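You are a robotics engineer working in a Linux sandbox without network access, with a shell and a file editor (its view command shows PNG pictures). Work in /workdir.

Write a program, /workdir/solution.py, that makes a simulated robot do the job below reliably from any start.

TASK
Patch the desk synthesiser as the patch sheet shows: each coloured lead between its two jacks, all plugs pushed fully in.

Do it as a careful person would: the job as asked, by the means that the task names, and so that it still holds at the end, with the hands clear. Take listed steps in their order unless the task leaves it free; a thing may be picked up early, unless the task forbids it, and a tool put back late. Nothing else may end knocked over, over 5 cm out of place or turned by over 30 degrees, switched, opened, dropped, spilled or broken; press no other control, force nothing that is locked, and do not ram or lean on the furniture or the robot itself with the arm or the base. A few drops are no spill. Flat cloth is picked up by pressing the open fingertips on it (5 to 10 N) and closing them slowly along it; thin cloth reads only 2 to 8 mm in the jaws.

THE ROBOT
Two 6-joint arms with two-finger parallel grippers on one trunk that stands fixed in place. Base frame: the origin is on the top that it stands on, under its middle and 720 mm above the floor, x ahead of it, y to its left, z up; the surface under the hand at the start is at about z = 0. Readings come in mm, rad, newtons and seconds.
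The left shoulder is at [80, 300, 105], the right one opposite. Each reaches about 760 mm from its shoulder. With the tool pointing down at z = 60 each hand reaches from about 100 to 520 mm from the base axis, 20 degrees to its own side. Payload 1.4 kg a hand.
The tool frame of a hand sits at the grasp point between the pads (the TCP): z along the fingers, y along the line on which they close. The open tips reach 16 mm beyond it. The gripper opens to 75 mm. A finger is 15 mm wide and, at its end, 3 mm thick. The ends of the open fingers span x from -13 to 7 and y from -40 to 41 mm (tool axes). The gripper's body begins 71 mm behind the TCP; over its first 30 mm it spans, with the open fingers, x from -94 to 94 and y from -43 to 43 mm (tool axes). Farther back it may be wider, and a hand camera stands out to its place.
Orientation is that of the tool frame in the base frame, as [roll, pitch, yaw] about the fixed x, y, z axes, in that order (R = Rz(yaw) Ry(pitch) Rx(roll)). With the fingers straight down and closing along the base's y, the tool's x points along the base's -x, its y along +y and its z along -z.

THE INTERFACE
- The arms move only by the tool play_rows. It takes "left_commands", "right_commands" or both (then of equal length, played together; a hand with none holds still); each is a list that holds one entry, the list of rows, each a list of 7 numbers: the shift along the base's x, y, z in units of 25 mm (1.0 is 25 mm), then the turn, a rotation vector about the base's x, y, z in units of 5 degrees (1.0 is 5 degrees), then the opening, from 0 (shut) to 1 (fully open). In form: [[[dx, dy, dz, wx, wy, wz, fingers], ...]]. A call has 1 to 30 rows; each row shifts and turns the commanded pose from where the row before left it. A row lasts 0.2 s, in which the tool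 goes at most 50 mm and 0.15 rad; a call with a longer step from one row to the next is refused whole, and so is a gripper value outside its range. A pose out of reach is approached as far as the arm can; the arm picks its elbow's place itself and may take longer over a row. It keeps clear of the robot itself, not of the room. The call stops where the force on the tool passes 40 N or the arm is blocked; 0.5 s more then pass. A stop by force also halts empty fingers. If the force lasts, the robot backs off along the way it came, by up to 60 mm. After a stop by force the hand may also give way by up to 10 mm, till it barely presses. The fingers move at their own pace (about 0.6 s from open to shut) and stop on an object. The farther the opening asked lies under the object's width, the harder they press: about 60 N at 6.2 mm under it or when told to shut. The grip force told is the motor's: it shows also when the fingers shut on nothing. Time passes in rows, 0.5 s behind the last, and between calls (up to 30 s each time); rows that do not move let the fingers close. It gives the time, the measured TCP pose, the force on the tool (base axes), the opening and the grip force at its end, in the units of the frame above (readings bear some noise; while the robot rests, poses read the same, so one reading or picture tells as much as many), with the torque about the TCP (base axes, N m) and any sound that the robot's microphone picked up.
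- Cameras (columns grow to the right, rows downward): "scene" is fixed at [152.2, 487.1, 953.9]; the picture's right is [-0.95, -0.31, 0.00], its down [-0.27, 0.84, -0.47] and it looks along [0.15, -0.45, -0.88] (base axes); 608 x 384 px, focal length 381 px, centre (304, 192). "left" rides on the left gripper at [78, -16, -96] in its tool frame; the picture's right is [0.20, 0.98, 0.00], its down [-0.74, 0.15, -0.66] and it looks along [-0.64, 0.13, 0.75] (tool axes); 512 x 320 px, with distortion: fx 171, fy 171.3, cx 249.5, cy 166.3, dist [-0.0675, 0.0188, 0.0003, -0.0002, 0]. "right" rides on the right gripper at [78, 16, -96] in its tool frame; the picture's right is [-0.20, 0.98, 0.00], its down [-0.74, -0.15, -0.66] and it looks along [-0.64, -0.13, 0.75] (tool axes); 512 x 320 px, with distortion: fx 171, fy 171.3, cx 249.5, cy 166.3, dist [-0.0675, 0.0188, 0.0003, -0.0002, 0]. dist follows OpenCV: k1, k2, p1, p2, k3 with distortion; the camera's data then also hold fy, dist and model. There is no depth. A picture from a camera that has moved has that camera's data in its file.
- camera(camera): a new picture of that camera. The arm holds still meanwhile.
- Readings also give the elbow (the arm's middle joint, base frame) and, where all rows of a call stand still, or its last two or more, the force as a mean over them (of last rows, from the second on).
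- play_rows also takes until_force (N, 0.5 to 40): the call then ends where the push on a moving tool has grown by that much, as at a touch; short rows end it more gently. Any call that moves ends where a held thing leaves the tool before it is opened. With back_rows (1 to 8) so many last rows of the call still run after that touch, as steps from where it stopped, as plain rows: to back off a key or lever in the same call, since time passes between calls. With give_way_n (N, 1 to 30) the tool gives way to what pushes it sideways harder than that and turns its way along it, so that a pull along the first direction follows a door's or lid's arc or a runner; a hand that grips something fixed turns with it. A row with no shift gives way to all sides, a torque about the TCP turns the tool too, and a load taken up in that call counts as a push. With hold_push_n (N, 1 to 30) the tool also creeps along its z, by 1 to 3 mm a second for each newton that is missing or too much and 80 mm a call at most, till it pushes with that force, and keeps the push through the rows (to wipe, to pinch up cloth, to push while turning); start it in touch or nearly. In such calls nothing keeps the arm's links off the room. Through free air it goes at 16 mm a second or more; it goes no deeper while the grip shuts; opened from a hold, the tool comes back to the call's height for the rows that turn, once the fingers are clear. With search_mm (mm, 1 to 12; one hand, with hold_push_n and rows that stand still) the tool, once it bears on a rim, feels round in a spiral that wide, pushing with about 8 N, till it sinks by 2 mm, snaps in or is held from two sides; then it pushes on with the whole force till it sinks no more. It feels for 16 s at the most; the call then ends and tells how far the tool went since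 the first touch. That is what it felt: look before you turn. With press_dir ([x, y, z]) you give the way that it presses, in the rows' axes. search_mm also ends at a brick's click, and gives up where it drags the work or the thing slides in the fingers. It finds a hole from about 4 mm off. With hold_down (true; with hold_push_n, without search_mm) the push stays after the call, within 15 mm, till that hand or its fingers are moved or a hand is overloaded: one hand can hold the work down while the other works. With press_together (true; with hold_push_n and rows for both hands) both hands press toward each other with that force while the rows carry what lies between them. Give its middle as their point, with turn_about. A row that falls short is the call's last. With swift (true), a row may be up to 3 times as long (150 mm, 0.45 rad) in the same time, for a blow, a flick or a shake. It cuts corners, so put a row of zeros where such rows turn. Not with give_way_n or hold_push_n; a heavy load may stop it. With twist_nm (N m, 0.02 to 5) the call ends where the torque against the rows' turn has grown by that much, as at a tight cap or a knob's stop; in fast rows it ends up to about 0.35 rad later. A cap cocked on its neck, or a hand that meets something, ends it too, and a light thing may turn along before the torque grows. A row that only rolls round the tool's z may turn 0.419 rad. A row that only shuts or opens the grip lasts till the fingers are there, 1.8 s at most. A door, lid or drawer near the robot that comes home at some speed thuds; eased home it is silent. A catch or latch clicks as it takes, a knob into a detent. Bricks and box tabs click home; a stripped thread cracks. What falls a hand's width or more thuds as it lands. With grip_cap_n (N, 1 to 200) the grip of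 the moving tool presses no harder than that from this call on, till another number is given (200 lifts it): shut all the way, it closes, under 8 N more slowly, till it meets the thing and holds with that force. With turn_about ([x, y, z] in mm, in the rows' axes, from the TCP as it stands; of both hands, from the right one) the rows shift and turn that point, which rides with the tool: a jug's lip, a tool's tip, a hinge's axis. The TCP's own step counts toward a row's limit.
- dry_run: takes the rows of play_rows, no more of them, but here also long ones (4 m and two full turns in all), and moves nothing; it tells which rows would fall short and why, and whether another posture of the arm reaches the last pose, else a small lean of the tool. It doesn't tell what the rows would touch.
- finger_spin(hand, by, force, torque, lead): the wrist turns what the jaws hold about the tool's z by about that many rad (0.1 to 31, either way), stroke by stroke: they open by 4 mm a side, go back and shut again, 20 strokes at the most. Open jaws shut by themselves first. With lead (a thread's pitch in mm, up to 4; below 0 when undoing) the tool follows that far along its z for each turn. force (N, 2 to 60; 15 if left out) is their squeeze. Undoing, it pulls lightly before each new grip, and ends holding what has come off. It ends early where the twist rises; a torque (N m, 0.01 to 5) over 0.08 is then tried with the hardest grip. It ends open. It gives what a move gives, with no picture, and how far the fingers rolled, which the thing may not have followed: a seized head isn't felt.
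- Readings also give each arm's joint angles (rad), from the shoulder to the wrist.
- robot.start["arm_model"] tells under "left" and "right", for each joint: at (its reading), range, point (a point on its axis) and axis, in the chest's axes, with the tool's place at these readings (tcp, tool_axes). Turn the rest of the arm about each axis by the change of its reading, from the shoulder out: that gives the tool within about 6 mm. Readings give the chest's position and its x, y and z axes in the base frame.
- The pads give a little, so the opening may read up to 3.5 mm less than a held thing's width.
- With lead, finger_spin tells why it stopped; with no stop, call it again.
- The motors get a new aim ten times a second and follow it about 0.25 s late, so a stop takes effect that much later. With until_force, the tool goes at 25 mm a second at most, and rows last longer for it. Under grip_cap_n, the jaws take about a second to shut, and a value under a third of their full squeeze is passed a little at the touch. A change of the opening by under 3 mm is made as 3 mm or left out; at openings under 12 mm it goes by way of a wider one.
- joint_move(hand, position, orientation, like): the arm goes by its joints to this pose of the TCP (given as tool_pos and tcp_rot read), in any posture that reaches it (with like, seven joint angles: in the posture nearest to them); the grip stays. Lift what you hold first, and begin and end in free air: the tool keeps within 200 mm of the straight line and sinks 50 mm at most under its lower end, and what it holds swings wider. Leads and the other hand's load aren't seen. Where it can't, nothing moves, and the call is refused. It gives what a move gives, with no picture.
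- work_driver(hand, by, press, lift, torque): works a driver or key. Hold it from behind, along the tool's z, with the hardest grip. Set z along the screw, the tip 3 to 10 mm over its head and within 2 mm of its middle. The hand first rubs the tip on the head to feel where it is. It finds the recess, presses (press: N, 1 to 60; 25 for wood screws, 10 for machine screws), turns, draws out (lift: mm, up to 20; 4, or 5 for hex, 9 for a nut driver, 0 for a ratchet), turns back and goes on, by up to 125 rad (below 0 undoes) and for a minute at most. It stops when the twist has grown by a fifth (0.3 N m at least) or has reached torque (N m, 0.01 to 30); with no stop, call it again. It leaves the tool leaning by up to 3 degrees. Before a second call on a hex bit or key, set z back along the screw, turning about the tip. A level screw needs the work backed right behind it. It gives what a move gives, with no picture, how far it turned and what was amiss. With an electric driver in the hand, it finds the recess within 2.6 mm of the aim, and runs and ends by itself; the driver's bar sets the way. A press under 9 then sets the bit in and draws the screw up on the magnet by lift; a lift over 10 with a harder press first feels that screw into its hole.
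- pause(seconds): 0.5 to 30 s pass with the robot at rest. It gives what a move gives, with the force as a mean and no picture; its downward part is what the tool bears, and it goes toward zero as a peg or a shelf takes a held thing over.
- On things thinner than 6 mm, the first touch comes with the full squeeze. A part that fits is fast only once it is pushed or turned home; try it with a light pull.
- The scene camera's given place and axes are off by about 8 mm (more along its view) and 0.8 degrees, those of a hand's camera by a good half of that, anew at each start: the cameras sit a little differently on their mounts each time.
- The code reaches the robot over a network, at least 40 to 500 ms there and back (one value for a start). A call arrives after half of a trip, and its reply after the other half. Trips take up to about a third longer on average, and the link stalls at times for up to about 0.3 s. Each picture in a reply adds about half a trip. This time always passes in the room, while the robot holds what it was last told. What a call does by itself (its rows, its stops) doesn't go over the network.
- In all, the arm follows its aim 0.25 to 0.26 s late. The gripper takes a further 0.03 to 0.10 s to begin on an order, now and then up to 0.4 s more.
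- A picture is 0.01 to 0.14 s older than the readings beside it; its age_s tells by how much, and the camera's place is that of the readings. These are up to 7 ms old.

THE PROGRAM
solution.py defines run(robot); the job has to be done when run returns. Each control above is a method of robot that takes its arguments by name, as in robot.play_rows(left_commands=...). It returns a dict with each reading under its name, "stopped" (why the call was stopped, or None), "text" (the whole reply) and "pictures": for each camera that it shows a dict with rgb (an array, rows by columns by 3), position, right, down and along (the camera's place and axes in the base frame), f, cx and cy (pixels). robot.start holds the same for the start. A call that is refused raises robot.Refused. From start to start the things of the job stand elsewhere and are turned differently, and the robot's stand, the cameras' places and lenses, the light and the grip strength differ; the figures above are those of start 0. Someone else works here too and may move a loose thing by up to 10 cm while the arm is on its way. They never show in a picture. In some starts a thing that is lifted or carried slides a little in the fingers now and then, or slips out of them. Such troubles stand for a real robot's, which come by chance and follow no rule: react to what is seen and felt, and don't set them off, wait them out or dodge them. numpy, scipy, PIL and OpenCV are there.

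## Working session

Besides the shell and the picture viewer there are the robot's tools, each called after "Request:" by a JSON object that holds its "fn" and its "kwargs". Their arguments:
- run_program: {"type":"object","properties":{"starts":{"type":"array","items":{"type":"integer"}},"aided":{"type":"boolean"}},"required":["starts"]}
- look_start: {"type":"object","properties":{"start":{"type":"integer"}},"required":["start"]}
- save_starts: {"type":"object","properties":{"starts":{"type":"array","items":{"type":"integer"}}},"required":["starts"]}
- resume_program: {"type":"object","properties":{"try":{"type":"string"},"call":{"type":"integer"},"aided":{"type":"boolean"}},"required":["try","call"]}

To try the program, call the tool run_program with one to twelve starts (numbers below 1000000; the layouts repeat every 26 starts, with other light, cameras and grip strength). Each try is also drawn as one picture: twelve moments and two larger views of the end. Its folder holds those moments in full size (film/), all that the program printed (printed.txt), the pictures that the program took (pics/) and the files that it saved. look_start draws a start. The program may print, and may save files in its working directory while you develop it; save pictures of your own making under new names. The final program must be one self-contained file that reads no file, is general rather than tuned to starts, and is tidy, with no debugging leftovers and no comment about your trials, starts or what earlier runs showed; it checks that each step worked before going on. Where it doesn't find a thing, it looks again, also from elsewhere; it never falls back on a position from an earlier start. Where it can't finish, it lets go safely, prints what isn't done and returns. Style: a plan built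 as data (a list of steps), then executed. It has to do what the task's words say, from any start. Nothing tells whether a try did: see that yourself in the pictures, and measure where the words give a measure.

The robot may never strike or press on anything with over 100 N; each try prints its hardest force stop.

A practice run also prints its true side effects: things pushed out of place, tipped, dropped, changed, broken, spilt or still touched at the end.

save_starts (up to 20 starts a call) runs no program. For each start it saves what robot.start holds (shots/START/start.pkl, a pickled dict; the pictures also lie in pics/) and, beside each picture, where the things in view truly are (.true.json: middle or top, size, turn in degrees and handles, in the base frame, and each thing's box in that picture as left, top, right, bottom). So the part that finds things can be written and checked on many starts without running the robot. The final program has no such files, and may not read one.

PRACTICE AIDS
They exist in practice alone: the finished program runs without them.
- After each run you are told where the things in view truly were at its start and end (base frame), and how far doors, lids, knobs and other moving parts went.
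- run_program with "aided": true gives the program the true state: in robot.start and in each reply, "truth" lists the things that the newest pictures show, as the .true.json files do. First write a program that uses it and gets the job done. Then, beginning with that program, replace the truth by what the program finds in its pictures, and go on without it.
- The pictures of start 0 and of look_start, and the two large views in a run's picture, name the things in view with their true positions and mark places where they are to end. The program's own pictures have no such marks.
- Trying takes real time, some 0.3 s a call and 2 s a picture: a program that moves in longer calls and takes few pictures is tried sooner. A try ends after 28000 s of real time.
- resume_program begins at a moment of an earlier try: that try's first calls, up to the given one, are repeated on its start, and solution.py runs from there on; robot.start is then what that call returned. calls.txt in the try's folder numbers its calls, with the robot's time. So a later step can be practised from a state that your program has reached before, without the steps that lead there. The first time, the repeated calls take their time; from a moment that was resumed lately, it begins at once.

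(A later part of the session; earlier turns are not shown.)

```bash
cd /workdir; cat src/80_job.py
```

```text
# ---------------------------------------------------------------- handling the leads

# For each lean of the fingers (degrees), how far (mm) the plug's middle lies ahead of the TCP.
# The first two keep the fingers off the panel when the plug is home; with the others it is only moved elsewhere.
GRIP_AHEAD = {28: 8.0, 21: 9.5, 12: 3.5, 2: 0.5}
LEAN, INSERTING_LEANS = 28, (28, 21)
PANEL_OPENING = 24.0
HOVER, CARRY_HEIGHT = 55.0, 105.0
SURE_SCORE = 0.8
POKES = 5
WORK_HALF_WIDTH = 400.0              # farther from the panel's middle, other things may stand on the desk
CORD_BEND, CORD_SPAN = 150.0, 300.0  # from a plug to the bend of its cord, and to its other plug at the most
CORD_REACH = 420.0                   # from a plug in its jack, along the slack cord, to the other plug at the most
HOME_WITHIN, UNSNAPPED = 2.0, 6.0    # how far (mm) a plug may seem to stand out, and where it rests before the snap
AWKWARD = 7.0                        # the cost of a grasp from which on it may be better to drag the plug by its cord
TIME_LIMIT = 2000.0

Grasp = namedtuple("Grasp", "arm flipped lean roll askew opening", defaults=(0, 0, GRIP_OPENING))
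Choice = namedtuple("Choice", "cost plug grasp jack", defaults=(None, None, None))
Drag = namedtuple("Drag", "cost plug stretch grasp shift", defaults=(None, None, None, None))


def cheapest(options, surcharge, best):
    """The option that costs least with its surcharge, or the best so far. Surcharges are only worked out as needed."""
    for option in sorted(options, key=lambda option: option.cost):
        if option.cost < best.cost:
            cost = option.cost + surcharge(option, best.cost - option.cost)
            if cost < best.cost:
                best = option._replace(cost=cost)
    return best


def lowest_tip(tool, opening):
    return carry(tool, [fingertip(side, opening) for side in (1, -1)])[:, 2].min()


def grasp_pose(plug, grasp):
    """The hand's pose with its fingertips on the desk, either side of a lying plug or stretch of cord."""
    ahead = 0 if grasp.flipped else GRIP_AHEAD[grasp.lean]
    tool = pose(hand_axes(180 * grasp.flipped + grasp.askew, grasp.lean), (-ahead, 0, 0))
    tool = at_height(tool, -PLUG_RADIUS - lowest_tip(tool, 0))
    tool = plug.place @ nudge([0, plug.aside, 0, math.radians(grasp.roll), 0, 0]) @ tool
    return moved(tool, (0, 0, -lowest_tip(tool, grasp.opening)))


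def usual_hold(lean=LEAN):
    """The place of a plug in the tool frame when all has gone as planned."""
    return inverse(grasp_pose(Plug(None, lying(0, 0, 0)), Grasp(None, False, lean))) @ lying(0, 0, 0)


def between_fingers(held):
    """A plug's place in the tool frame once the flat pads have lined it up."""
    axis = unit(held[:3, 0] * (1, 0, 1))
    across = np.array([0.0, np.sign(held[1, 1]), 0.0])
    return pose(np.column_stack([axis, across, np.cross(axis, across)]), held[:3, 3] * (1, 0, 1))


def alike(plug, other):
    return apart(plug.place, other.place) < 15 and plug.place[:3, 0] @ other.place[:3, 0] > 0.9


def trailing(drag, stiffness=1.0):
    """Where a dragged plug comes to rest: behind the hand on a limp cord, carried sideways more on a stiff one."""
    start, held_at = drag.plug.place[:3, 3], drag.stretch.place[:3, 3]
    point, span = start, math.dist(start, held_at)
    for hand in held_at + np.outer(np.linspace(0, 1, 9), drag.shift):
        point = hand + min(span, math.dist(point, hand)) * unit(point - hand)
    point = point + stiffness * min(45 / span, 0.7) * (start + drag.shift - point)
    return lying(*point[:2], heading_of(point - held_at - drag.shift))


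class Job(Bench):
    """Finds the plugs, and takes them to their jacks."""

    def __init__(self, robot):
        super().__init__(robot)
        self.loose = []     # the plugs seen on the desk
        self.tried = []     # places and grasps of earlier picks
        self.poked = {}     # jack: the colour that was last aimed at it
        self.firm = set()   # jacks whose plug snapped, or went no farther
        self.home = {}      # jack: how far its plug seemed to stand out when it was found to be fully in
        self.troubled = False

    @property
    def late(self):
        return max(arm.clock for arm in self.arms) > TIME_LIMIT

    # Finding plugs.

    def viewpoints(self):
        spots = ((-10, 320, 0), (110, 330, 0), (-80, 130, 0), (-90, 300, 35), (-170, 130, 0), (20, 360, 40), (-150, 220, -40))
        for arm in self.arms:
            for x, y, heading in spots:
                for lean, height in ((10, 140), (22, 140), (30, 120)):
                    goal = self.panel @ hand_pose(x, arm.outward * y, height, arm.outward * heading, lean)
                    if arm.reaches(goal) and self.clearance(goal, FULL_OPENING) > 20:
                        yield arm, goal
                        break

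    def is_loose(self, plug, eye):
        """False for what only seems to lie on the desk: a plug in its jack, or something on the case or the sheet."""
        sight = unit(plug.place[:3, 3] - eye)
        for jack, colour in self.seated.items():
            offset = (self.panel @ jack_place(jack, PIN_LENGTH))[:3, 3] - eye
            if colour == plug.colour and np.linalg.norm(np.cross(offset, sight)) < 14:
                return False
        return self.room_at(np.linspace(plug.place[:3, 3], eye, 40)) > -2

    def spot_plugs(self, arm, colours, reach=300):
        """Looks from where the hand is, and updates what is known of the loose plugs. Gives the picture and its plugs."""
        sighting = arm.look()
        picture = PlugPicture(sighting)
        found = [plug for plug in picture.find(colours, arm.tool[:3, 3], reach) if self.is_loose(plug, picture.eye)]
        note('plugs',found=[tuple(p) for p in found],camera=sighting.camera,panel=self.panel,seated=dict(self.seated))
        dbg(arm.side,'sees',*['%s%.2f/%.2f%+d(%d,%d,%d)'%(p.colour[0],p.score,p.clutter,p.aside,*p.place[:2,3],heading_of(p.place[:3,0])) for p in found])
        for colour in colours:
            fresh = [plug for plug in found if plug.colour == colour and plug.score > SURE_SCORE]
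            older = [plug for plug in self.loose if plug.colour == colour
                     and all(apart(plug.place, other.place) > 20 for other in fresh)]
            count = 2 - list(self.seated.values()).count(colour)
            self.loose = [plug for plug in self.loose if plug.colour != colour] + (fresh + older)[:count]
        return picture, found

    def viewpoints_near(self, place):
        return sorted(self.viewpoints(), key=lambda view: apart(view[1] @ pose(None, (-20, 0, 100)), place))

    def visit(self, arm, goal):
        self.use(arm)
        self.rise(arm, CARRY_HEIGHT)
        arm.fingers = FULL_OPENING
        arm.travel(goal)

    def survey(self):
        """Looks over the desk until both plugs of every colour are known."""
        viewpoints = list(self.viewpoints())
        per_arm = [[view for view in viewpoints if view[0] is arm] for arm in self.arms[::-1]]
        for arm, goal in [view for start in (0, 2) for views in per_arm for view in views[start:start + 2]]:
            if all(sum(plug.colour == colour for plug in self.loose) == 2 for colour in self.patch):
                return
            self.visit(arm, goal)
            self.spot_plugs(arm, self.patch)

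    def search(self, colour, jack):
        """Looks for loose plugs of the colour, first where one was last seen.

        An unclear one counts only near the synthesiser, and only after two views have agreed on it or all have failed.
        """
        hints = [plug.place for plug in self.loose if plug.colour == colour] or [self.panel @ jack_place(jack, -60)]
        unclear = []
        for arm, goal in self.viewpoints_near(hints[0]):
            self.visit(arm, goal)
            _, found = self.spot_plugs(arm, [colour])
            clear = [plug for plug in found if plug.score > SURE_SCORE]
            found = [plug for plug in found if self.sideways(plug.place) < WORK_HALF_WIDTH]
            agreed = [plug for plug in found if any(alike(plug, other) for other in unclear) and not self.grasps_tried(plug)]
            if clear or agreed:
                return clear or agreed
            unclear += found
        if not unclear:
            raise Trouble(f"no {colour} plug was found")
        return unclear

    # Choosing how to take a plug.

    def jack_roll(self, arm, jack, lean=LEAN):
        """The least roll with which the hand can put a plug into the jack, or None."""
        for roll in (0, 10, -10, 20, -20, 30, -30):
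            goals = [self.panel @ jack_place(jack, depth, roll) @ inverse(usual_hold(lean))
                     for depth in (-STAND_OFF, PIN_LENGTH + 25)]
            if arm.reaches(*goals, at_height(goals[0], CARRY_HEIGHT)):
                return roll
        return None

    def jack_for(self, arm, jack):
        """Where an arm takes a plug: to its jack, else to a spare one for the other arm to take over, else None."""
        if self.jack_roll(arm, jack) is not None:
            return jack
        taken = set(self.seated).union(*self.patch.values())
        spares = sorted(set(range(len(JACK_NAMES))) - taken, key=lambda spare: abs(spare - jack))
        return next((spare for spare in spares if all(self.jack_roll(other, spare) is not None for other in self.arms)), None)

    def grasp_gap(self, plug, grasp):
        """How far (mm) the hand stays from other things in a grasp. Minus infinity rules the grasp out."""
        poses = [moved(grasp_pose(plug, grasp), (0, 0, up)) for up in (0, HOVER)]
        gap = min(self.clearance(tool, grasp.opening) for tool in poses)
        return gap if gap > 3 and grasp.arm.reaches(*poses) else -math.inf

    def crowding(self, choice, _):
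        return min(self.grasp_gap(choice.plug, choice.grasp) - 12, 0) ** 2 / 36

    def grasps_tried(self, plug):
        return [grasp for place, grasp in self.tried if apart(place, plug.place) < 15]

    def targets(self, jack):
        """For each arm and lean with which a plug can go straight into a jack: that jack, and what it costs."""
        targets = {}
        for arm, lean in product(self.arms, INSERTING_LEANS):
            target = self.jack_for(arm, jack)
            roll = None if target is None else self.jack_roll(arm, target, lean)
            if roll is not None:
                targets[arm, False, lean] = target, abs(roll) / 25 + 3 * (target != jack) + 0.5 * (lean != LEAN)
        return targets

    def choose(self, plugs, targets, limit=math.inf):
        """The plug and the grasp that promise the least trouble.

        The plug nearer to the case goes first, since the cord would drag it against the case.
        """
        inner = min(plugs, key=lambda plug: self.case_distance(plug.place[:3, 3]))
        options = []
        for plug in plugs:
            earlier = self.grasps_tried(plug)
            own = 10 * plug.clutter + 20 * max(SURE_SCORE - plug.score, 0) + 2 * len(earlier) + 0.6 * (plug is not inner)
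            for arm, flipped, lean, roll in product(self.arms, (False, True), GRIP_AHEAD, (0, 12, -12, 24, -24)):
                grasp = Grasp(arm, flipped, lean, roll)
                target, onward = targets.get((arm, flipped, lean), (None, 4))
                cost = (own + onward + earlier.count(grasp) + (roll / 18) ** 2 + 2 * flipped + (LEAN - lean) / 20
                        - arm.outward * plug.place[1, 3] / 1000)
                options.append(Choice(cost, plug, grasp, target))
        return cheapest(options, self.crowding, Choice(limit))

    # Picking up and laying down.

    def hover(self, plug, grasp):
        """Brings the open hand above a plug or stretch of cord, ready for a grasp."""
        arm, goal = grasp.arm, moved(grasp_pose(plug, grasp), (0, 0, HOVER))
        self.tried.append((plug.place, grasp))
        self.use(arm)
        self.rise(arm, CARRY_HEIGHT)
        arm.fingers = grasp.opening
        arm.travel(*[each for each in (at_height(goal, CARRY_HEIGHT), goal) if arm.reaches(each)])

    def touch_down(self, arm, goal):
        """Lowers the hand until the desk stops it."""
        arm.shift(moved(goal, (0, 0, 13)))
        if arm.tool[2, 3] - goal[2, 3] < 26:
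            arm.note_slack()
            for deeper, lag in ((0, 7), (7, 4), (12, 4)):
                arm.lead_through([arm.reading_for(moved(goal, (0, 0, -deeper))) @ arm.slack], 5)
                if arm.tool[2, 3] - goal[2, 3] + deeper > lag:
                    break
        dbg('touch',lowest_tip(arm.tool,arm.opening),arm.force)
        if lowest_tip(arm.tool, arm.opening) > 6.5:
            raise Trouble(f"something is in the {arm.side} fingers' way")

    def close_on(self, plug, grasp):
        """Sets the fingertips on the desk either side of a plug or cord and closes them. Gives the desk's height there."""
        arm, goal = grasp.arm, grasp_pose(plug, grasp)
        self.touch_down(arm, goal)
        if np.any(np.abs((arm.tool[:3, 3] - goal[:3, 3]) @ plug.place[:3, :2]) > (3, 4)):
            arm.shift(moved(arm.tool, (0, 0, 10)))
            self.touch_down(arm, goal)
        desk = np.clip(lowest_tip(arm.tool, arm.opening), -2, 2)
        dbg('down',(arm.tool[:3, 3] - goal[:3, 3]) @ plug.place[:3, :3],desk)
        if abs(grasp.roll) > 15:  # the lower fingertip leaves the desk as it closes
            arm.grip(min(17, grasp.opening))
            arm.lead_through([moved(arm.aim, (0, 0, -4))], 5)
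        arm.grip(0)
        return desk

    def forget(self, plug):
        """Drops a plug from those known to lie on the desk. The lead's other plug may have moved with it."""
        self.loose = [other._replace(score=0) if other.colour == plug.colour else other for other in self.loose
                      if other.colour != plug.colour or apart(other.place, plug.place) > 9]

    def pick(self, plug, grasp):
        """Takes a plug off the desk. Gives its place in the tool frame, or None if it doesn't lie as thought."""
        arm = grasp.arm
        self.hover(plug, grasp)
        picture, found = self.spot_plugs(arm, [plug.colour], 130)
        near = min((other for other in found if alike(plug, other)), default=None,
                   key=lambda other: other.clutter - other.score)
        if near is None:
            self.loose = [other for other in self.loose if apart(other.place, plug.place) > 9]
        if near is None or near.clutter > max(plug.clutter + 0.2, 0.5) or self.grasp_gap(near, grasp) < 0:
            return None
        height = self.close_on(near, grasp) + 1  # the closing pads lift the plug a little
        self.forget(near)
        if not arm.holds_plug:
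            raise Trouble(f"the fingers closed to {arm.opening} mm, not on the {plug.colour} plug")
        sight = near.place[:3, 3] - picture.eye
        return between_fingers(inverse(arm.tool) @ moved(near.place, sight * height / sight[2]))

    def choose_stretch(self, arm, plug, stretches):
        """The stretch of a plug's cord that an arm grips best, with the grasp."""
< truncated lines 286-391 >
...colour) is None else 100 * ramp(here[0], 60, 140)
            lanes = [moved(lane, (0, 0, up)) @ nudge([0, 0, 0, 0, -up / 350, 0]) for up in (higher, 100)]
            route = [moved(at_height(start, CARRY_HEIGHT), 0.25 * (lane - start)[:3, 3] * (1, 1, 0)),
                     next((each for each in lanes if arm.reaches(each)), lane)] + route
        self.carry_by(arm, colour, route, 22)

    def laying_spots(self, here, plug):
        """Places for a held plug at which its cord trails behind it, with the heading that the cord favours."""
        tether = self.tether(plug.colour)
        bend = carry(plug.place, (-CORD_BEND, 0, 0))
        if tether is not None:
            bend = (here + tether) / 2 - CORD_BEND * self.panel[:3, 0]
        elif math.dist(bend[:2], here[:2]) > CORD_BEND:
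            bend = here + CORD_BEND * unit(bend - here)
        own_y = carry(inverse(self.panel), here)[1]
        spots = []
        for x, y in product(range(-190, 111, 30), range(-330, 331, 30)):
            point = carry(self.panel, (x, y, PLUG_RADIUS))
            if (self.case_distance(point) > 65 and math.dist(point[:2], bend[:2]) > 0.6 * CORD_BEND
                    and (x < -60 or y * own_y > CASE_HALF_WIDTH ** 2)
                    and (tether is None or math.dist(point, tether) < CORD_SPAN)):
                natural = heading_of(point - bend)
                for turn in (0, 25, -25, 50, -50, 80, -80):
                    cost = (abs(turn) / 25 + (wrap(natural + turn) / 55) ** 2 + math.dist(point, here) / 150
                            + sum(apart(place, pose(None, point)) < 40 for place, _ in self.tried))
                    spots.append((cost, lying(*point[:2], natural + turn), lying(*point[:2], natural)))
        return sorted(spots, key=lambda spot: spot[0])

    def lay_down(self, arm, plug, held, jack):
        """Lays a held plug on a clear spot from which a hand can take it straight to its jack."""
        takers = [Grasp(other, False, LEAN) for other in self.arms if self.jack_for(other, jack) is not None]
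        usable = []
        for cost, place, natural in self.laying_spots((arm.tool @ held)[:3, 3], plug):
            tool = place @ inverse(held)
            if len(usable) == 12 or cost > 12:
                break
            if self.clearance(tool, GRIP_OPENING) > 10 and arm.reaches(tool, at_height(tool, CARRY_HEIGHT)) and any(
                    all(self.grasp_gap(Plug(plug.colour, each), grasp) > 15 for each in (place, natural)) for grasp in takers):
                usable.append((cost, place, tool))
        if not usable:
            raise Trouble(f"there is no spot to lay the {plug.colour} plug down")
        self.carry_to(arm, plug.colour, usable[0][2])
        picture = PlugPicture(arm.look())
        _, place, tool = min(usable, key=lambda spot: spot[0] + 30 * picture.leads(carry(spot[1], PLUG_ROOM)).mean())
        dbg('lay',place[:2,3],heading_of(place[:3,0]))
        arm.travel(at_height(tool, CARRY_HEIGHT), moved(tool, (0, 0, 25)), step=20)
        arm.shift(moved(tool, (0, 0, -1)))
        arm.grip(GRIP_OPENING)
        arm.travel(moved(tool, (0, 0, HOVER)), step=15)
        self.loose.insert(0, Plug(plug.colour, place))

    # Inserting.

    def check_hold(self, arm, colour, held, picture):
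        """The plug's place in the fingers as the picture shows it, or None where it has slid too far."""
        place = arm.tool @ held
        upward = np.cross(unit(place[:3, 3] - picture.eye), place[:3, 1])
        values, score = picture.fit(colour, lambda values: moved(place, values @ [upward, place[:3, 1]]),
                                    np.zeros(2), (1.5, 1), np.array([3, 0.7]))
        fitted = held @ pose(None, (values[0] / (upward @ place[:3, 0]), 0, 0))
        dbg('hold',values,score,arm.opening)
        note('hold',held=held,fit=fitted,mount=arm.mount,tool=arm.tool,colour=colour)
        return fitted if score > 0.6 and abs(values[0]) < 4.5 and abs(values[1]) < 1.5 else None

    def release(self, insertion):
        """Eases off, opens and lifts the fingers clear of the plug."""
        arm = insertion.arm
        insertion.ease()
        arm.grip(PANEL_OPENING)
        arm.travel(insertion.clear_of(arm.tool), at_height(insertion.goal(-STAND_OFF), CARRY_HEIGHT), step=15)

    def insert(self, arm, colour, held, jack):
        """Takes the held plug to its jack and pushes it in. Tells whether it got in."""
        lean = min(INSERTING_LEANS, key=lambda lean: np.linalg.norm(usual_hold(lean)[:3, 0] - held[:3, 0]))
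        roll = self.jack_roll(arm, jack, lean)
        if roll is None:
            return False
        insertion = Insertion(arm, held, jack, roll, self.panel)
        self.carry_to(arm, colour, insertion.goal(-STAND_OFF))
        _, insertion.panel = self.sight_panel(arm)
        above = at_height(insertion.goal(-STAND_OFF), CARRY_HEIGHT)
        arm.travel(*[above] * (apart(above, arm.tool) > 15), insertion.goal(-STAND_OFF), step=15)
        sighting, insertion.panel = self.sight_panel(arm)
        insertion.held = self.check_hold(arm, colour, held, PlugPicture(sighting))
        misses = []
        while insertion.held is not None and arm.holds_plug and len(misses) < POKES:
            self.poked[jack] = self.seated[jack] = colour
            snapped = insertion.poke(likeliest_hole(misses))
            if not snapped:
                _, panel = self.sight_panel(arm)
                dbg('stuck',insertion.tip(panel))
                if insertion.tip(panel)[0] < 5:
                    insertion.meet_panel(panel)
                    misses.append((insertion.aside, insertion.tip(panel)[1:]))
                    insertion.ease(-11)
                    del self.seated[jack]
                    continue
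            if insertion.push_home(18, 21, snapped=snapped):
                self.firm.add(jack)
            self.release(insertion)
            return True
        if not arm.holds_plug:
            raise Trouble(f"the {colour} plug slipped out of the fingers")
        return False

    def vacate(self, jack):
        self.seated.pop(jack, None)
        self.firm.discard(jack)
        self.home.pop(jack, None)

    def grip_in_jack(self, arm, jack, out):
        """Grips the plug that stands so far (mm) out of a jack."""
        self.look_at_jack(arm, jack, 0)
        insertion = Insertion(arm, usual_hold(), jack, self.jack_roll(arm, jack) or 0, self.sight_panel(arm)[1])
        arm.travel(insertion.clear_of(insertion.goal(PIN_LENGTH - out)), step=15)
        _, insertion.panel = self.sight_panel(arm)
        for _ in range(2):
            arm.shift(insertion.goal(PIN_LENGTH - out))
        arm.grip(0)
        arm.note_slack()
        _, insertion.panel = self.sight_panel(arm)
        insertion.held = between_fingers(inverse(arm.tool) @ insertion.panel @ jack_place(jack, PIN_LENGTH - out))
        dbg('gripped',arm.opening,insertion.held[:3,3],usual_hold()[:3,3])
        if not arm.holds_plug:
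            if arm.opening < 9:
                self.vacate(jack)
                self.poked.pop(jack, None)
            self.release(insertion)
            raise Trouble(f"the fingers found no plug in {JACK_NAMES[jack]}")
        return insertion

    def reseat(self, jack, out):
        """Pushes home a plug that stands out of its jack. One that is past the snap needs less force."""
        insertion = self.grip_in_jack(self.arm_for(jack), jack, out)
        insertion.push_home(*(15, 18, 21, 24)[:1 if jack in self.firm and out < UNSNAPPED - 1.5 else 4])
        self.firm.add(jack)
        self.release(insertion)

    def replug(self, old, out, jack):
        """Takes a plug out of a jack and puts it into the same or another one."""
        arm, colour = self.arm_for(jack), self.seated[old]
        insertion = self.grip_in_jack(arm, old, out)
        if not insertion.pull_out():
            self.release(insertion)
            raise Trouble(f"the plug didn't come out of {JACK_NAMES[old]}")
        self.vacate(old)
        self.poked.pop(old, None)
        if not self.insert(arm, colour, insertion.held, jack):
            self.lay_down(arm, Plug(colour, arm.tool @ insertion.held), insertion.held, jack)

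    # Checking.

    def arm_for(self, jack):
        arms = [arm for arm in self.arms if self.jack_roll(arm, jack) is not None]
        if not arms:
            raise Trouble(f"no hand reaches {JACK_NAMES[jack]}")
        return max(arms, key=lambda arm: arm.outward * carry(self.panel, jack_point(jack))[1])

    def look_at_jack(self, arm, jack, aside):
        """Brings the hand above the jack, or so far (mm) to the arm's own side of that."""
        self.use(arm)
        self.rise(arm, CARRY_HEIGHT)
        place = jack_place(jack, -STAND_OFF, self.jack_roll(arm, jack) or 0, (arm.outward * aside, 0))
        goal = at_height(self.panel @ place @ inverse(usual_hold()), CARRY_HEIGHT)
        arm.fingers = PANEL_OPENING
        if apart(goal, arm.tool) > 10 and arm.reaches(goal):
            arm.travel(goal)

    def seating(self, picture, panel, jack):
        """How far (mm) the jack's plug stands out: infinite if it is gone, None if the picture doesn't tell."""
        colour = self.seated[jack]

        def placing(values):
            return panel @ jack_place(jack, PIN_LENGTH - values[0], 0, (values[1], 0))

        fits = [picture.fit(colour, placing, np.array([out, 0.0]), (3, 1), np.array([10, 1])) for out in (0, 8)]
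        values, score = max(fits, key=lambda fit: fit[1])
        dbg('seating',jack,values,score)
        if score > 0.78 and abs(values[1]) < 3:
            return values[0]
        body = carry(placing((0, 0)), patch_of(range(-13, 0), range(-4, 5), 0))
        return math.inf if picture.sample(picture.maps[colour], body, 1).mean() < 0.15 else None

    def inspect(self, arm, jacks):
        """What one picture from where the hand is tells of the jacks' plugs."""
        sighting, panel = self.sight_panel(arm)
        picture = PlugPicture(sighting)
        return [self.seating(picture, panel, jack) for jack in jacks]

    def stands_out(self, jack):
        """How far (mm) a jack's plug stands out, infinite if it is gone. Looks from more sides where needed."""
        arm = self.busy if self.jack_roll(self.busy, jack) is not None else self.arm_for(jack)
        verdicts = []
        for aside in (0, 40, -30):
            self.look_at_jack(arm, jack, aside)
            verdicts += self.inspect(arm, [jack])
            if verdicts[-1] not in (None, math.inf):
                return verdicts[-1]
        return math.inf if verdicts.count(math.inf) > 1 else 0 if jack in self.firm else UNSNAPPED

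    def check_all(self):
        """Looks along the panel and forgets that a plug is home where it doesn't look so."""
        for first in range(0, len(JACK_NAMES), 3):
            jacks = [jack for jack in range(first, first + 3) if jack in self.home]
            if jacks:
                arm = self.arm_for(first + 1)
                self.look_at_jack(arm, first + 1, 0)
                for jack, out in zip(jacks, self.inspect(arm, jacks)):
                    allowed = max(HOME_WITHIN, self.home[jack] + 0.7)
                    if (out is None or out > allowed) and self.stands_out(jack) > allowed:
                        del self.home[jack]

    # Putting it together.

    def fetch(self, colour, jack):
        """Takes a plug off the desk and puts it into a jack, or else moves it to where it is easier to take."""
        plugs = [plug for plug in self.loose if plug.colour == colour and plug.score > SURE_SCORE
                 and len(self.grasps_tried(plug)) < 3] or self.search(colour, jack)
        cost, plug, grasp, target = self.choose(plugs, self.targets(jack))
        clearest = max(plugs, key=lambda plug: plug.score - 0.05 * len(self.grasps_tried(plug)))
        if cost > AWKWARD and self.drag(plug or clearest, jack, cost):
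            return
        if plug is None:
            raise Trouble(f"no hand can take the {colour} plug")
        dbg('take',colour,plug.place[:2,3],heading_of(plug.place[:3,0]),grasp.arm.side,grasp[1:],cost,target)
        held = self.pick(plug, grasp)
        if held is not None:
            self.lift(grasp.arm, plug)
            if target is None or not self.insert(grasp.arm, colour, held, target):
                self.lay_down(grasp.arm, plug, held, jack)

    def connect(self, colour, jack):
        """Looks and acts in turn until a plug of the colour is seen to be home in the jack."""
        self.seated.update({other: colour for other in self.poked if self.poked[other] == colour
                            and (other == jack or other not in self.patch[colour])})
        pushes = 0
        for _ in range(8):
            spares = [other for other in self.seated if self.seated[other] == colour and other not in self.patch[colour]]
            now = next((other for other in [jack] + spares if other in self.seated), None)
            out = math.inf if now is None else self.stands_out(now)
            if now == jack and out <= HOME_WITHIN + min(pushes, 1):
                self.home[jack] = out
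                return
            if self.late:
                break
            if now is None:
                self.fetch(colour, jack)
            elif out == math.inf:
                self.vacate(now)
            elif now == jack and pushes < 2:
                pushes += 1
                self.reseat(jack, out)
            else:
                pushes = 0
                self.replug(now, out, jack)
        raise Trouble(f"the {colour} plug didn't go into {JACK_NAMES[jack]}")

    def let_go(self):
        """After a trouble: stops pressing, sets down what a hand carries, opens it and lifts it."""
        self.troubled = False
        for arm in self.arms:
            arm.relax()
            low = at_height(arm.tool, 25)
            if arm.holds_plug and arm.tool[2, 3] > 60 and self.clearance(low, GRIP_OPENING) > 5 and arm.reaches(low):
                arm.travel(low, step=15)
            if arm.fingers < PANEL_OPENING:
                arm.grip(PANEL_OPENING)
            self.rise(arm, CARRY_HEIGHT)

    def connections(self):
        """The colours and jacks in a good order: leads that lie near the panel and uncovered first."""
        def rank(colour):
            plugs = [plug for plug in self.loose if plug.colour == colour]
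            return min((10 * max(plug.clutter - 0.15, 0) + (2 - len(plugs)) / 4
                        + math.dist(plug.place[:3, 3], carry(self.panel, (-100, 0, 0))) / 500 for plug in plugs), default=3)

        order = []
        for colour in sorted(self.patch, key=rank):
            side = sum(carry(inverse(self.panel), plug.place[:3, 3])[1] for plug in self.loose if plug.colour == colour)
            order += [(colour, jack) for jack in sorted(self.patch[colour], reverse=bool(side < 0))]
        return [(colour, jack) for colour, jack in order if jack not in self.home]
```

```bash
cd /workdir; sed -n 283,395p src/80_job.py
```

```text
    def choose_stretch(self, arm, plug, stretches):
        """The stretch of a plug's cord that an arm grips best, with the grasp."""
        options = []
        for stretch in stretches:
            own = 8 * stretch.clutter + apart(stretch.place, plug.place) / 70 + len(self.grasps_tried(stretch))
            options += [Choice(own + lean / 30 + abs(roll) / 20 + abs(askew) / 35, stretch,
                               Grasp(arm, flipped, lean, roll, askew, CORD_OPENING + abs(askew) / 4))
                        for flipped, lean, roll, askew in product((False, True), GRIP_AHEAD, (0, 20, -20), (0, 25, -25, 50, -50))]
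        return cheapest(options, self.crowding, Choice(9))

    def plan_drag(self, plugs, targets, picture, limit):
        """Where to grip a plug's cord and which way to drag it, so that the plug ends where it is easy to take."""
        tether = self.tether(plugs[0].colour)

        def outcome(drag, allowed):
            tool, end = moved(grasp_pose(drag.stretch, drag.grasp), drag.shift), trailing(drag)
            if (apart(end, drag.plug.place) < 20 or self.clearance(tool, GRIP_OPENING) < 10
                    or self.sideways(tool) > max(self.sideways(drag.stretch.place) + 50, WORK_HALF_WIDTH)
                    or tether is not None and math.dist(tool[:3, 3], tether) + apart(tool, end) > CORD_REACH
                    or not drag.grasp.arm.reaches(tool, moved(tool, (0, 0, HOVER)))):
                return math.inf
            swept, clutter = picture.in_the_way(drag.plug.place, end)
            cost = 8 * swept + max(60 - self.case_distance(end[:3, 3]), 0) / 20
            for place in (end, trailing(drag, 0), trailing(drag, 1.4)):
                limit = min(3 * (allowed - cost) + 0.1, 12)
                cost += self.choose([Plug(drag.plug.colour, place, 1, 2 * clutter)], targets, limit).cost / 3
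            return cost

        options = []
        for plug, arm in product(plugs, self.arms):
            cost, stretch, grasp, _ = self.choose_stretch(arm, plug, picture.cord_of(plug))
            options += [Drag(cost + 0.5 + length / 100 + abs(turn) / 120, plug, stretch, grasp,
                             -length * about_z(turn) @ stretch.place[:3, 0])
                        for length, turn in product((55, 85, 120), range(-120, 121, 30)) if stretch]
        return cheapest(options, outcome, Drag(limit))

    def drag(self, plug, jack, limit):
        """Drags an awkward plug into the open by its cord, if that costs less than the limit. Tells whether it did."""
        self.tried.append((plug.place, None))
        for arm, goal in self.viewpoints_near(plug.place @ pose(None, (-80, 0, 0)))[:4]:
            self.visit(arm, goal)
            picture, found = self.spot_plugs(arm, [plug.colour])
            plugs = [other for other in found if other.score > SURE_SCORE and apart(other.place, plug.place) < 30]
            drag = self.plan_drag(plugs or [plug], self.targets(jack), picture, limit)
            if drag.plug:
                break
        else:
            return False
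        _, plug, stretch, grasp, shift = drag
        arm = grasp.arm
        dbg('drag',plug.colour,plug.place[:2,3],heading_of(plug.place[:3,0]),'at',stretch.place[:2,3],heading_of(stretch.place[:3,0]),arm.side,grasp[1:],shift,'to',trailing(drag)[:2,3],heading_of(trailing(drag)[:3,0]),drag.cost)
        self.hover(stretch, grasp)
        stretch = PlugPicture(arm.look()).stretch_behind(plug.colour, stretch.place @ pose(None, (CORD_STEP, 0, 0)), 7)
        dbg('stretch',stretch.place[:2,3],heading_of(stretch.place[:3,0]),*stretch[2:])
        if stretch.score < 0.5 or self.grasp_gap(stretch, grasp) < 0:
            raise Trouble(f"the {plug.colour} cord doesn't lie as thought")
        self.close_on(stretch, grasp)
        dbg('cord held',arm.opening)
        self.forget(plug)
        self.loose.insert(0, Plug(plug.colour, trailing(drag)))
        start = moved(arm.tool, (0, 0, 12))
        arm.travel(start, moved(start, shift), step=12)
        arm.grip(GRIP_OPENING)
        arm.travel(moved(start, shift + (0, 0, HOVER - 12)), step=15)
        return True

    def tether(self, colour):
        """Where the cord leaves the colour's other plug, if that is in a jack. Else None."""
        return next((carry(self.panel, jack_point(jack) - (50, 0, 0))
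                     for jack, other in self.seated.items() if other == colour), None)

    def carry_by(self, arm, colour, route, step):
        """Carries a plug by way of those poses that the arm reaches, and to the last one in any case."""
        arm.travel(*[goal for goal in route[:-1] if arm.reaches(goal)], route[-1], step=step)
        if not arm.holds_plug:
            raise Trouble(f"the {colour} plug slipped out of the fingers")

    def lift(self, arm, plug):
        """Lifts a plug just taken. A cord that may lie on the case is hoisted until it hangs beside it."""
        colour, tether, start = plug.colour, self.tether(plug.colour), arm.tool
        slack = -plug.place[:3, 0] if tether is None else unit((tether - start[:3, 3]) * (1, 1, 0))
        lifted = moved(start, (0, 0, 45) + 8 * slack)
        if not arm.reaches(lifted) or self.clearance(lifted, arm.opening) < 10:
            lifted = moved(start, (0, 0, HOVER))
        self.carry_by(arm, colour, [lifted], 12)
        ends = [plug] + [other for other in self.loose if other.colour == colour]
        cord = np.vstack([carry(end.place, np.outer(np.arange(60, 210, 20), (-1, 0, 0))) for end in ends])
        if tether is None and self.case_distance(cord).min() < -12:
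            x, y, _ = carry(inverse(self.panel), start[:3, 3])
            y = math.copysign(max(abs(y), CASE_HALF_WIDTH + 80), y)
            dbg('hoist',x,y)
            self.carry_by(arm, colour, [at_height(lifted, CARRY_HEIGHT), self.panel @ hand_pose(min(x, 90), y, 290, 0, 60),
                                        self.panel @ hand_pose(-40, y, 220, 0, 45),
                                        self.panel @ hand_pose(-55, y - math.copysign(30, y), CARRY_HEIGHT, 0, LEAN)], 18)

    def carry_to(self, arm, colour, goal):
        """Carries a plug to above a pose, round the case's corner where that is in the way.

        From far back it goes round higher up, so that a cord which runs past the corner isn't drawn under it.
        """
        self.rise(arm, 65)
        start = arm.tool
        here, there = carry(inverse(self.panel), [start[:3, 3], goal[:3, 3]])
        side = CASE_HALF_WIDTH + 50
        route = [at_height(goal, CARRY_HEIGHT)]
        if here[0] > -50 and abs(there[1]) < side:
            lane = pose(goal[:3, :3], carry(self.panel, (-50, np.clip(here[1], -side, side), CARRY_HEIGHT)))
            higher = 0 if self.tether(colour) is None else 100 * ramp(here[0], 60, 140)
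            lanes = [moved(lane, (0, 0, up)) @ nudge([0, 0, 0, 0, -up / 350, 0]) for up in (higher, 100)]
            route = [moved(at_height(start, CARRY_HEIGHT), 0.25 * (lane - start)[:3, 3] * (1, 1, 0)),
                     next((each for each in lanes if arm.reaches(each)), lane)] + route
        self.carry_by(arm, colour, route, 22)
```

```bash
cd /workdir; cat src/40_plugs.py src/75_insertion.py
```

```text
# ---------------------------------------------------------------- plugs in a picture
# Plug frame: origin in the middle of the plug, x toward the pin's tip.

HUES = {"red": (-30, 9), "orange": (9, 29), "yellow": (29, 80), "green": (88, 168), "blue": (180, 262)}
PLUG_RADIUS, PLUG_SHOULDER, PLUG_TIP = 6.0, 11.5, 25.5
CORD_RADIUS, CORD_STEP = 2.0, 10.0
GRIP_OPENING, CORD_OPENING = 28.0, 15.0  # of the fingers, when they come down about a plug or a cord
PLUG_PROFILE = ((-60, 2), (-25.5, 2), (-25, 2.5), (-13.5, 4), (-13, PLUG_RADIUS), (PLUG_SHOULDER, PLUG_RADIUS))
ALONG, ACROSS = np.meshgrid(np.arange(-42.0, 33), np.arange(-11.0, 12))
BODY = (ALONG[0] > -11) & (ALONG[0] < 9)
DISC = cv2.getStructuringElement(cv2.MORPH_ELLIPSE, (7, 7))

# clutter tells how much lead is in the fingers' way when they come down so far (mm) aside of the plug.
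Plug = namedtuple("Plug", "colour place score clutter aside", defaults=(0, 0, 0))


def hue_and_strength(rgb, white):
    """Hue (degrees), chroma and saturation, with the given colour taken as neutral."""
    balanced = (rgb * (white.mean() / white)).astype(np.float32)
    hue = (cv2.cvtColor(balanced, cv2.COLOR_RGB2HSV)[..., 0] + 60) % 360 - 60
    chroma = np.ptp(balanced, axis=-1)
    return hue, chroma, chroma / (balanced.max(-1) + 8)


def colour_maps(view):
    """For each lead's colour, how surely (0 to 1) each pixel has it. The desk near the camera counts as neutral."""
    rgb = blur(view.rgb.astype(np.float32), 0.6)
    near = rgb[:len(rgb) * 2 // 5].reshape(-1, 3) + 1
    plain = near[(np.ptp(near, axis=1) < 0.4 * near.max(1)) & (near.max(1) < 190)]
    white = np.median(plain[plain.sum(1) >= np.median(plain.sum(1))], 0) if len(plain) > 500 else np.ones(3)
    hue, chroma, strength = hue_and_strength(rgb, white)
    maps = {}
    for colour, (low, high) in HUES.items():
        faint, full = (0.33, 0.62) if high < 90 else (0.14, 0.4)
        inside = ramp(np.minimum(hue - low, high - hue), -2.5, 2.5)
        share = chroma / (cv2.dilate(chroma * inside, DISC) + 1)
        maps[colour] = inside * np.minimum(ramp(strength, faint, full), ramp(share, 0.2, 0.62))
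    return maps


@lru_cache(None)
def plug_outline(slant, pixel):
    """The plug's silhouette on the plane through its axis, and each cell's weight.

    slant is the cotangent of the angle between the axis and the line of sight, pixel a pixel's size (mm).
    """
    stations = np.arange(-60, PLUG_SHOULDER + 0.1, 0.5)
    radii = np.interp(stations, *np.transpose(PLUG_PROFILE))
    stretch = math.hypot(1, slant)
    along = (ALONG[..., None] - stations) / (radii * slant + 0.3)
    across = ACROSS[..., None] / (radii + 0.3)
    reach = np.hypot(along, across) + 1e-6
    slope = np.hypot(along * stretch / (radii * slant + 0.3), across / (radii + 0.3)) / reach + 1e-6
    gap = ((reach - 1) / slope).min(-1)
    weight = (gap < 3 + pixel) * np.clip((ALONG + 36 + 3 * slant) / 14, 0, 1)
    return 1 / (1 + np.exp(np.clip(gap / (0.35 * pixel), -30, 30))), weight


def likeness(model, seen, weight):
    """The weighted correlation of two pictures."""
    weight = (weight / weight.sum()).ravel()
    model, seen = model.ravel() - weight @ model.ravel(), seen.ravel() - weight @ seen.ravel()
    return weight @ (model * seen) / math.sqrt(weight @ model ** 2 * (weight @ seen ** 2 + 0.01))


def plug_match(view, image, hidden, place):
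    """How well (up to 1) a colour's map shows a plug's outline at a place in the camera's frame.

    A side on which the lead's other plug touches it is left out.
    The second figure also asks that the body is thicker than a cord and that the lead ends there.
    """
    centre, axis = place[:3, 3], place[:3, 0]
    sight = unit(centre)
    side = np.cross(axis, sight)
    sine = max(np.linalg.norm(side), 0.3)
    pixel = np.linalg.norm(centre) * sight[2] ** 1.3 / view.focal[0] if sight[2] > 0.2 else 3
    model, weight = plug_outline(round(20 * math.sqrt(1 - sine ** 2) / sine) / 20, max(round(4 * pixel), 2) / 4)
    points = centre + ALONG[..., None] * axis + ACROSS[..., None] * unit(side)
    seen, shown = view.sample(image, points)
    seen = seen * shown
    covered = view.sample(hidden, points)[0]
    weight = weight * (1 - 0.7 * covered)
    match = likeness(model, seen, weight)
    for way in (1, -1):
        out = way * ACROSS[:, 0]
        twin = seen[out > 7][:, BODY].mean() - seen[out > 3][:, ALONG[0] < -28].mean(1).min()
        if twin > 0.5:
            match = max(match, likeness(model, seen, weight * (out < PLUG_RADIUS)[:, None]) - 0.24 + 0.2 * twin)
    body = (seen + covered * model)[2:-2, BODY].sum(0).mean()
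    beyond = seen[3:-3, ALONG[0] > PLUG_SHOULDER].sum(0).min()
    return match, match - 0.3 * beyond / max(body, 5) - 0.04 * max(10 - body, 0)


def lying(x, y, heading):
    """The place of a plug that lies on the desk."""
    angle = math.radians(heading)
    return pose([[math.cos(angle), -math.sin(angle), 0], [math.sin(angle), math.cos(angle), 0], [0, 0, 1]],
                (x, y, PLUG_RADIUS))


def patch_of(along, across, up):
    """A level grid of points."""
    return np.stack(np.broadcast_arrays(np.asarray(along, float)[:, None], across, up), -1)


PLUG_ROOM = patch_of(range(-30, 30, 2), range(-22, 23, 2), -4)  # the part of the desk that a plug and the fingers need


def climb(score, start, steps):
    """The values near the start that give the highest score."""
    start, steps = np.array(start, float), np.array(steps, float)
    best = minimize(lambda scaled: -score(start + scaled * steps), np.zeros(len(start)), method="Nelder-Mead",
                    options={"initial_simplex": np.vstack([np.zeros(len(start)), np.eye(len(start))]) - 0.25,
                             "xatol": 0.08, "fatol": 1e-3, "maxfev": 120})
    return start + best.x * steps


def overlap(plug, other):
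    """Whether two findings can't both be plugs."""
    ahead, aside, _ = carry(inverse(other.place), plug.place[:3, 3])
    return abs(ahead) < 20 and abs(aside) < 8


class PlugPicture:
    """A picture, sorted by the leads' colours. Places are given in the base frame."""

    def __init__(self, sighting):
        self.view, self.eye, self.to_camera = sighting.view, sighting.camera[:3, 3], inverse(sighting.camera)
        self.maps = colour_maps(self.view)
        self.coloured = np.minimum(sum(self.maps.values()), 1)
        self.others = {colour: np.maximum(self.coloured - image, 0) for colour, image in self.maps.items()}

    def sample(self, image, points, unseen=0.0):
        values, shown = self.view.sample(image, carry(self.to_camera, points))
        return np.where(shown, values, unseen)

    def leads(self, points):
        """How much each point of a grid is covered by leads. Unseen points count as a little covered."""
        return self.sample(self.coloured, points, 0.05)

    def match(self, colour, place):
        return plug_match(self.view, self.maps[colour], self.others[colour], self.to_camera @ place)

    def fit(self, colour, placing, start, steps, doubt=np.inf):
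        """The values for which the place placing(values) suits the picture, and their score."""
        def score(values):
            return self.match(colour, placing(values))[0] - 0.003 * np.sum(((values - start) / doubt) ** 2)

        values = climb(score, start, steps)
        return values, self.match(colour, placing(values))[1]

    def finger_room(self, place, radius, opening, asides):
        """The clutter either side of a lying plug or cord, and the shift aside (mm) at which it is least.

        A plug in the fingers' way counts much more than a cord.
        """
        across = np.arange(-34, 35)
        cover = self.leads(carry(place, patch_of(range(-26, 17), across, radius - PLUG_RADIUS))).astype(np.float32)
        thick = cv2.morphologyEx(cover, cv2.MORPH_OPEN, cv2.getStructuringElement(cv2.MORPH_ELLIPSE, (9, 9)))
        options = []
        for aside in asides:
            pads = [(side * across, opening / 2 + side * aside) for side in (1, -1)]
            ways = [(out >= min(radius + 5, pad - 1)) & (out <= pad + 5) for out, pad in pads]
            options.append((float(np.mean([cover[9:-9, way].mean() for way in ways]) + 0.012 * abs(aside)
                                  + 2.5 * max(0, *(thick[9:-9, way].mean() - 0.08 for way in ways))), aside))
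        return min(options)

    def fit_lying(self, colour, guess):
        """The plug that lies near a guessed place."""
        values, score = self.fit(colour, lambda values: lying(*values),
                                 np.array([*guess[:2, 3], heading_of(guess[:3, 0])]), (3, 3, 8))
        place = lying(*values)
        beside, aside = self.finger_room(place, PLUG_RADIUS, GRIP_OPENING, (0, 3, -3, 6, -6))
        above = self.sample(self.others[colour], carry(place, patch_of(range(-16, 20), range(-5, 6), 5))).mean()
        return Plug(colour, place, score, beside + 2 * float(above), aside)

    def fit_blob(self, colour, middle):
        """The plugs that a blob of colour may be: one pointing any way, or two side by side."""
        def ranked(places):
            scored = [(self.match(colour, place)[0], place) for place in places]
            return [place for score, place in sorted(scored, key=lambda each: -each[0]) if score > 0.45]

        places = ranked([lying(*middle, heading) @ pose(None, (ahead, aside, 0))
                         for heading, ahead, aside in product(range(-180, 180, 15), (-9, -3, 4), (-7, 0, 7))])
        plugs = []
        while places and len(plugs) < 3:
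            plugs.append(self.fit_lying(colour, places[0]))
            places = [place for place in places if place[:3, 0] @ places[0][:3, 0] < 0.7]
        if plugs:
            best = max(plugs, key=lambda plug: plug.score).place
            twins = ranked([best @ pose(about_z(turn), (ahead, aside, 0))
                            for ahead, aside, turn in product((-10, -3, 3, 10), (-13, 13), (-10, 0, 10))])
            plugs += [self.fit_lying(colour, place) for place in twins[:1]]
        return plugs

    def stretch_behind(self, colour, place, aside):
        """The stretch of cord one step behind a place and up to so far (mm) aside, told like a plug lying there."""
        options = list(product(range(-aside, aside + 1), range(-24, 25, 4)))
        places = [place @ pose(about_z(turn), (0, shift, 0)) @ pose(None, (-CORD_STEP, 0, 0)) for shift, turn in options]
        lines = patch_of(range(-14, 11, 2), (0, 7, -7), CORD_RADIUS + 1 - PLUG_RADIUS).reshape(-1, 3)
        own = self.sample(self.maps[colour], [carry(each, lines) for each in places])
        cover = own.reshape(len(places), -1, 3).mean(1) @ (1, -0.5, -0.5)
        best = np.argmax(cover - np.abs(options) @ (0.01, 0.004))
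        room = self.finger_room(places[best], CORD_RADIUS + 1, CORD_OPENING, (0, 2, -2))
        return Plug(colour, places[best], float(cover[best]), *room)

    def cord_of(self, plug, count=24):
        """The stretches of a lying plug's cord, from the plug on, as far as the picture shows them."""
        stretches = [self.stretch_behind(plug.colour, plug.place @ pose(None, (-2 * CORD_STEP, 0, 0)), 5)]
        while len(stretches) < count and max(stretch.score for stretch in stretches[-4:]) > 0.3:
            stretches.append(self.stretch_behind(plug.colour, stretches[-1].place, 1))
        return [stretch for stretch in stretches[1:] if stretch.score > 0.5]

    def lacks_cord(self, plug):
        """Whether the picture shows the desk behind a seeming plug, but no thin cord there."""
        shown = self.sample(self.coloured, carry(plug.place, [[(-55, 0, 0)]]), -1).min() >= 0
        return shown and max((stretch.score for stretch in self.cord_of(plug, 6)), default=0) < 0.65

    def in_the_way(self, start, end):
        """How much of other leads a dragged plug meets: at the worst on its way, and around its end."""
        def others(points):
            return self.leads(points) * (np.abs(carry(inverse(start), points)[..., 1]) > PLUG_RADIUS + 3)

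        way = np.linspace(*(carry(place, np.outer(range(-20, 12, 2), (1, 0, 0))) for place in (start, end)), 40)
        return others(way).mean(1).max(), others(carry(end, PLUG_ROOM)).mean()

    def find(self, colours, middle, reach):
        """The plugs of the given colours that lie on the desk within reach (mm) of a place, best first."""
        cell = 2.0
        steps = np.arange(-reach - 20, reach + 20, cell)
        desk = patch_of(middle[0] + steps, middle[1] + steps, PLUG_RADIUS)
        near = np.linalg.norm(desk - self.eye, axis=-1) < min(430, 3.2 * self.eye[2])
        near &= np.linalg.norm(desk[..., :2] - middle[:2], axis=-1) < reach
        plugs = []
        for colour in colours:
            top = self.sample(self.maps[colour], desk)
            bulk = ndimage.maximum_filter(ndimage.distance_transform_edt(top > 0.4), 31) * cell
            thick = (blur(top, 4.5 / cell) - 1.1 * blur(top, 14 / cell)) * near * (bulk < 19)
            peaks = np.argwhere((thick == ndimage.maximum_filter(thick, 7)) & (thick > 0.2))
            for peak in sorted(peaks, key=lambda peak: -thick[tuple(peak)])[:12]:
                plugs += self.fit_blob(colour, desk[tuple(peak)][:2])
        plugs = [plug._replace(score=plug.score - 0.13 * self.lacks_cord(plug)) for plug in plugs if plug.score > 0.65]
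        kept = []
        for plug in sorted(plugs, key=lambda plug: -plug.score):
            if plug.score > 0.65 and not any(overlap(plug, other) for other in kept):
                kept.append(plug)
        return kept
# ---------------------------------------------------------------- a held plug at its jack

PIN_LENGTH, STAND_OFF = 14.0, 12.0
LIGHT_PUSH, LAST_PUSH = 9.0, 13.0
FLEX = 0.3  # mm per N by which the hand gives way unread


def jack_place(jack, depth, roll=0, aside=(0, 0)):
    """The place, in the panel frame, of a plug whose tip is so deep in a jack."""
    return nudge([*(jack_point(jack) + (depth - PLUG_TIP, *aside)), math.radians(roll), 0, 0])


def likeliest_hole(misses):
    """Where to aim next (mm to the left and up), given where the tip was aimed and came to rest in each miss."""
    steps = np.arange(-7, 7.1, 0.5)
    spots = np.stack(np.meshgrid(steps, steps, indexing="ij"), -1)
    odds = (1 + np.sum((spots / (1.4, 2.2)) ** 2, -1)) ** -2
    for miss in misses:
        for spot, doubt in zip(miss, (0.4, 0.08)):
            odds *= doubt + (1 - doubt) * ramp(np.linalg.norm(spots - spot, axis=-1), 1.2, 2.4)
    return spots[np.unravel_index(blur(odds, 2.4).argmax(), odds.shape)]


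class Insertion:
    """Aims and pushes a held plug. Depths are those of the pin's tip, counted from the panel's face."""

    def __init__(self, arm, held, jack, roll, panel):
        self.arm, self.held, self.jack, self.roll, self.panel = arm, held, jack, roll, panel
        self.aside = np.zeros(2)
        self.force = 0

    def tip(self, panel=None):
        to_panel = inverse(self.panel if panel is None else panel)
        return carry(to_panel @ self.arm.tool @ self.held, (PLUG_TIP, 0, 0)) - jack_point(self.jack)

    def goal(self, depth):
        return self.panel @ jack_place(self.jack, depth, self.roll, self.aside) @ inverse(self.held)

    def clear_of(self, tool):
        """The hand's pose with the open fingers drawn off the plug."""
        return moved(tool, (self.panel @ jack_place(self.jack, 0, self.roll))[:3, :3] @ (-6, 0, 25))

    def press(self, *stages, downward=0.0):
        """Goes through stages of depth (mm) and push (N), a share of it downward. Tells whether a snap was heard."""
        mouth, way = carry(self.panel, jack_point(self.jack)), self.panel[:3, :3] @ (1, 0, -downward)
        self.force = stages[-1][1]
        heard = self.arm.lead_through([self.arm.pressing(self.goal(depth), force * way, mouth) for depth, force in stages], 10)
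        dbg('press',np.array(max(stages,key=lambda s:abs(s[1]))),self.tip(),self.arm.force,heard)
        return "snap" in heard

    def poke(self, aside):
        """Steers the pin to the panel in short steps, then pushes. Tells whether it snapped home."""
        self.aside = aside
        for depth in (-9, -6, -3, 0.5, 1.5, 1.5):
            if depth < 1 or np.linalg.norm(self.tip()[1:] - aside) > 1.2:
                self.arm.shift(self.goal(depth))
                dbg('aimed',depth,aside,self.tip())
        self.arm.note_slack()
        return self.press((4, 2), (9, 11), *[(15, 16)] * 3, (12, LIGHT_PUSH))

    def push(self, force):
        depth = self.tip()[0]
        return self.press(*[(depth + 2, force)] * 3, (depth, LIGHT_PUSH), downward=0.2)

    def push_home(self, *forces, snapped=False):
        """Pushes harder and harder until the plug snaps or the synthesiser gives way; after a snap, on to the stop."""
        for force in forces:
            if not snapped and self.tip()[0] < PIN_LENGTH + FLEX * LIGHT_PUSH + 6:
                snapped = self.push(force)
        if snapped:
            self.push(LAST_PUSH)
        return snapped

    def pull_out(self):
        """Pulls harder and harder until the plug is out. Tells whether it came."""
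        for force in (8, 12, 16):
            depth = self.tip()[0]
            self.press(*[(depth - 4, -force)] * 2, (depth - 4, -4))
            if self.tip()[0] < 3:
                self.press((-STAND_OFF, 0))
                return True
        return False

    def ease(self, *depths):
        """Takes the force off without moving the plug, then draws back to the given depths."""
        self.press((self.tip()[0] - FLEX * self.force, 0), *((depth, 0) for depth in depths))

    def meet_panel(self, panel):
        """Corrects the plug's place in the fingers along the line of sight, knowing that its tip is on the panel."""
        sight = self.held[:3, 3] - self.arm.mount[:3, 3]
        inward = (inverse(panel) @ self.arm.tool)[0, :3]
        self.held = moved(self.held, -(self.tip(panel)[0] + 0.5) * sight / (inward @ sight))
```

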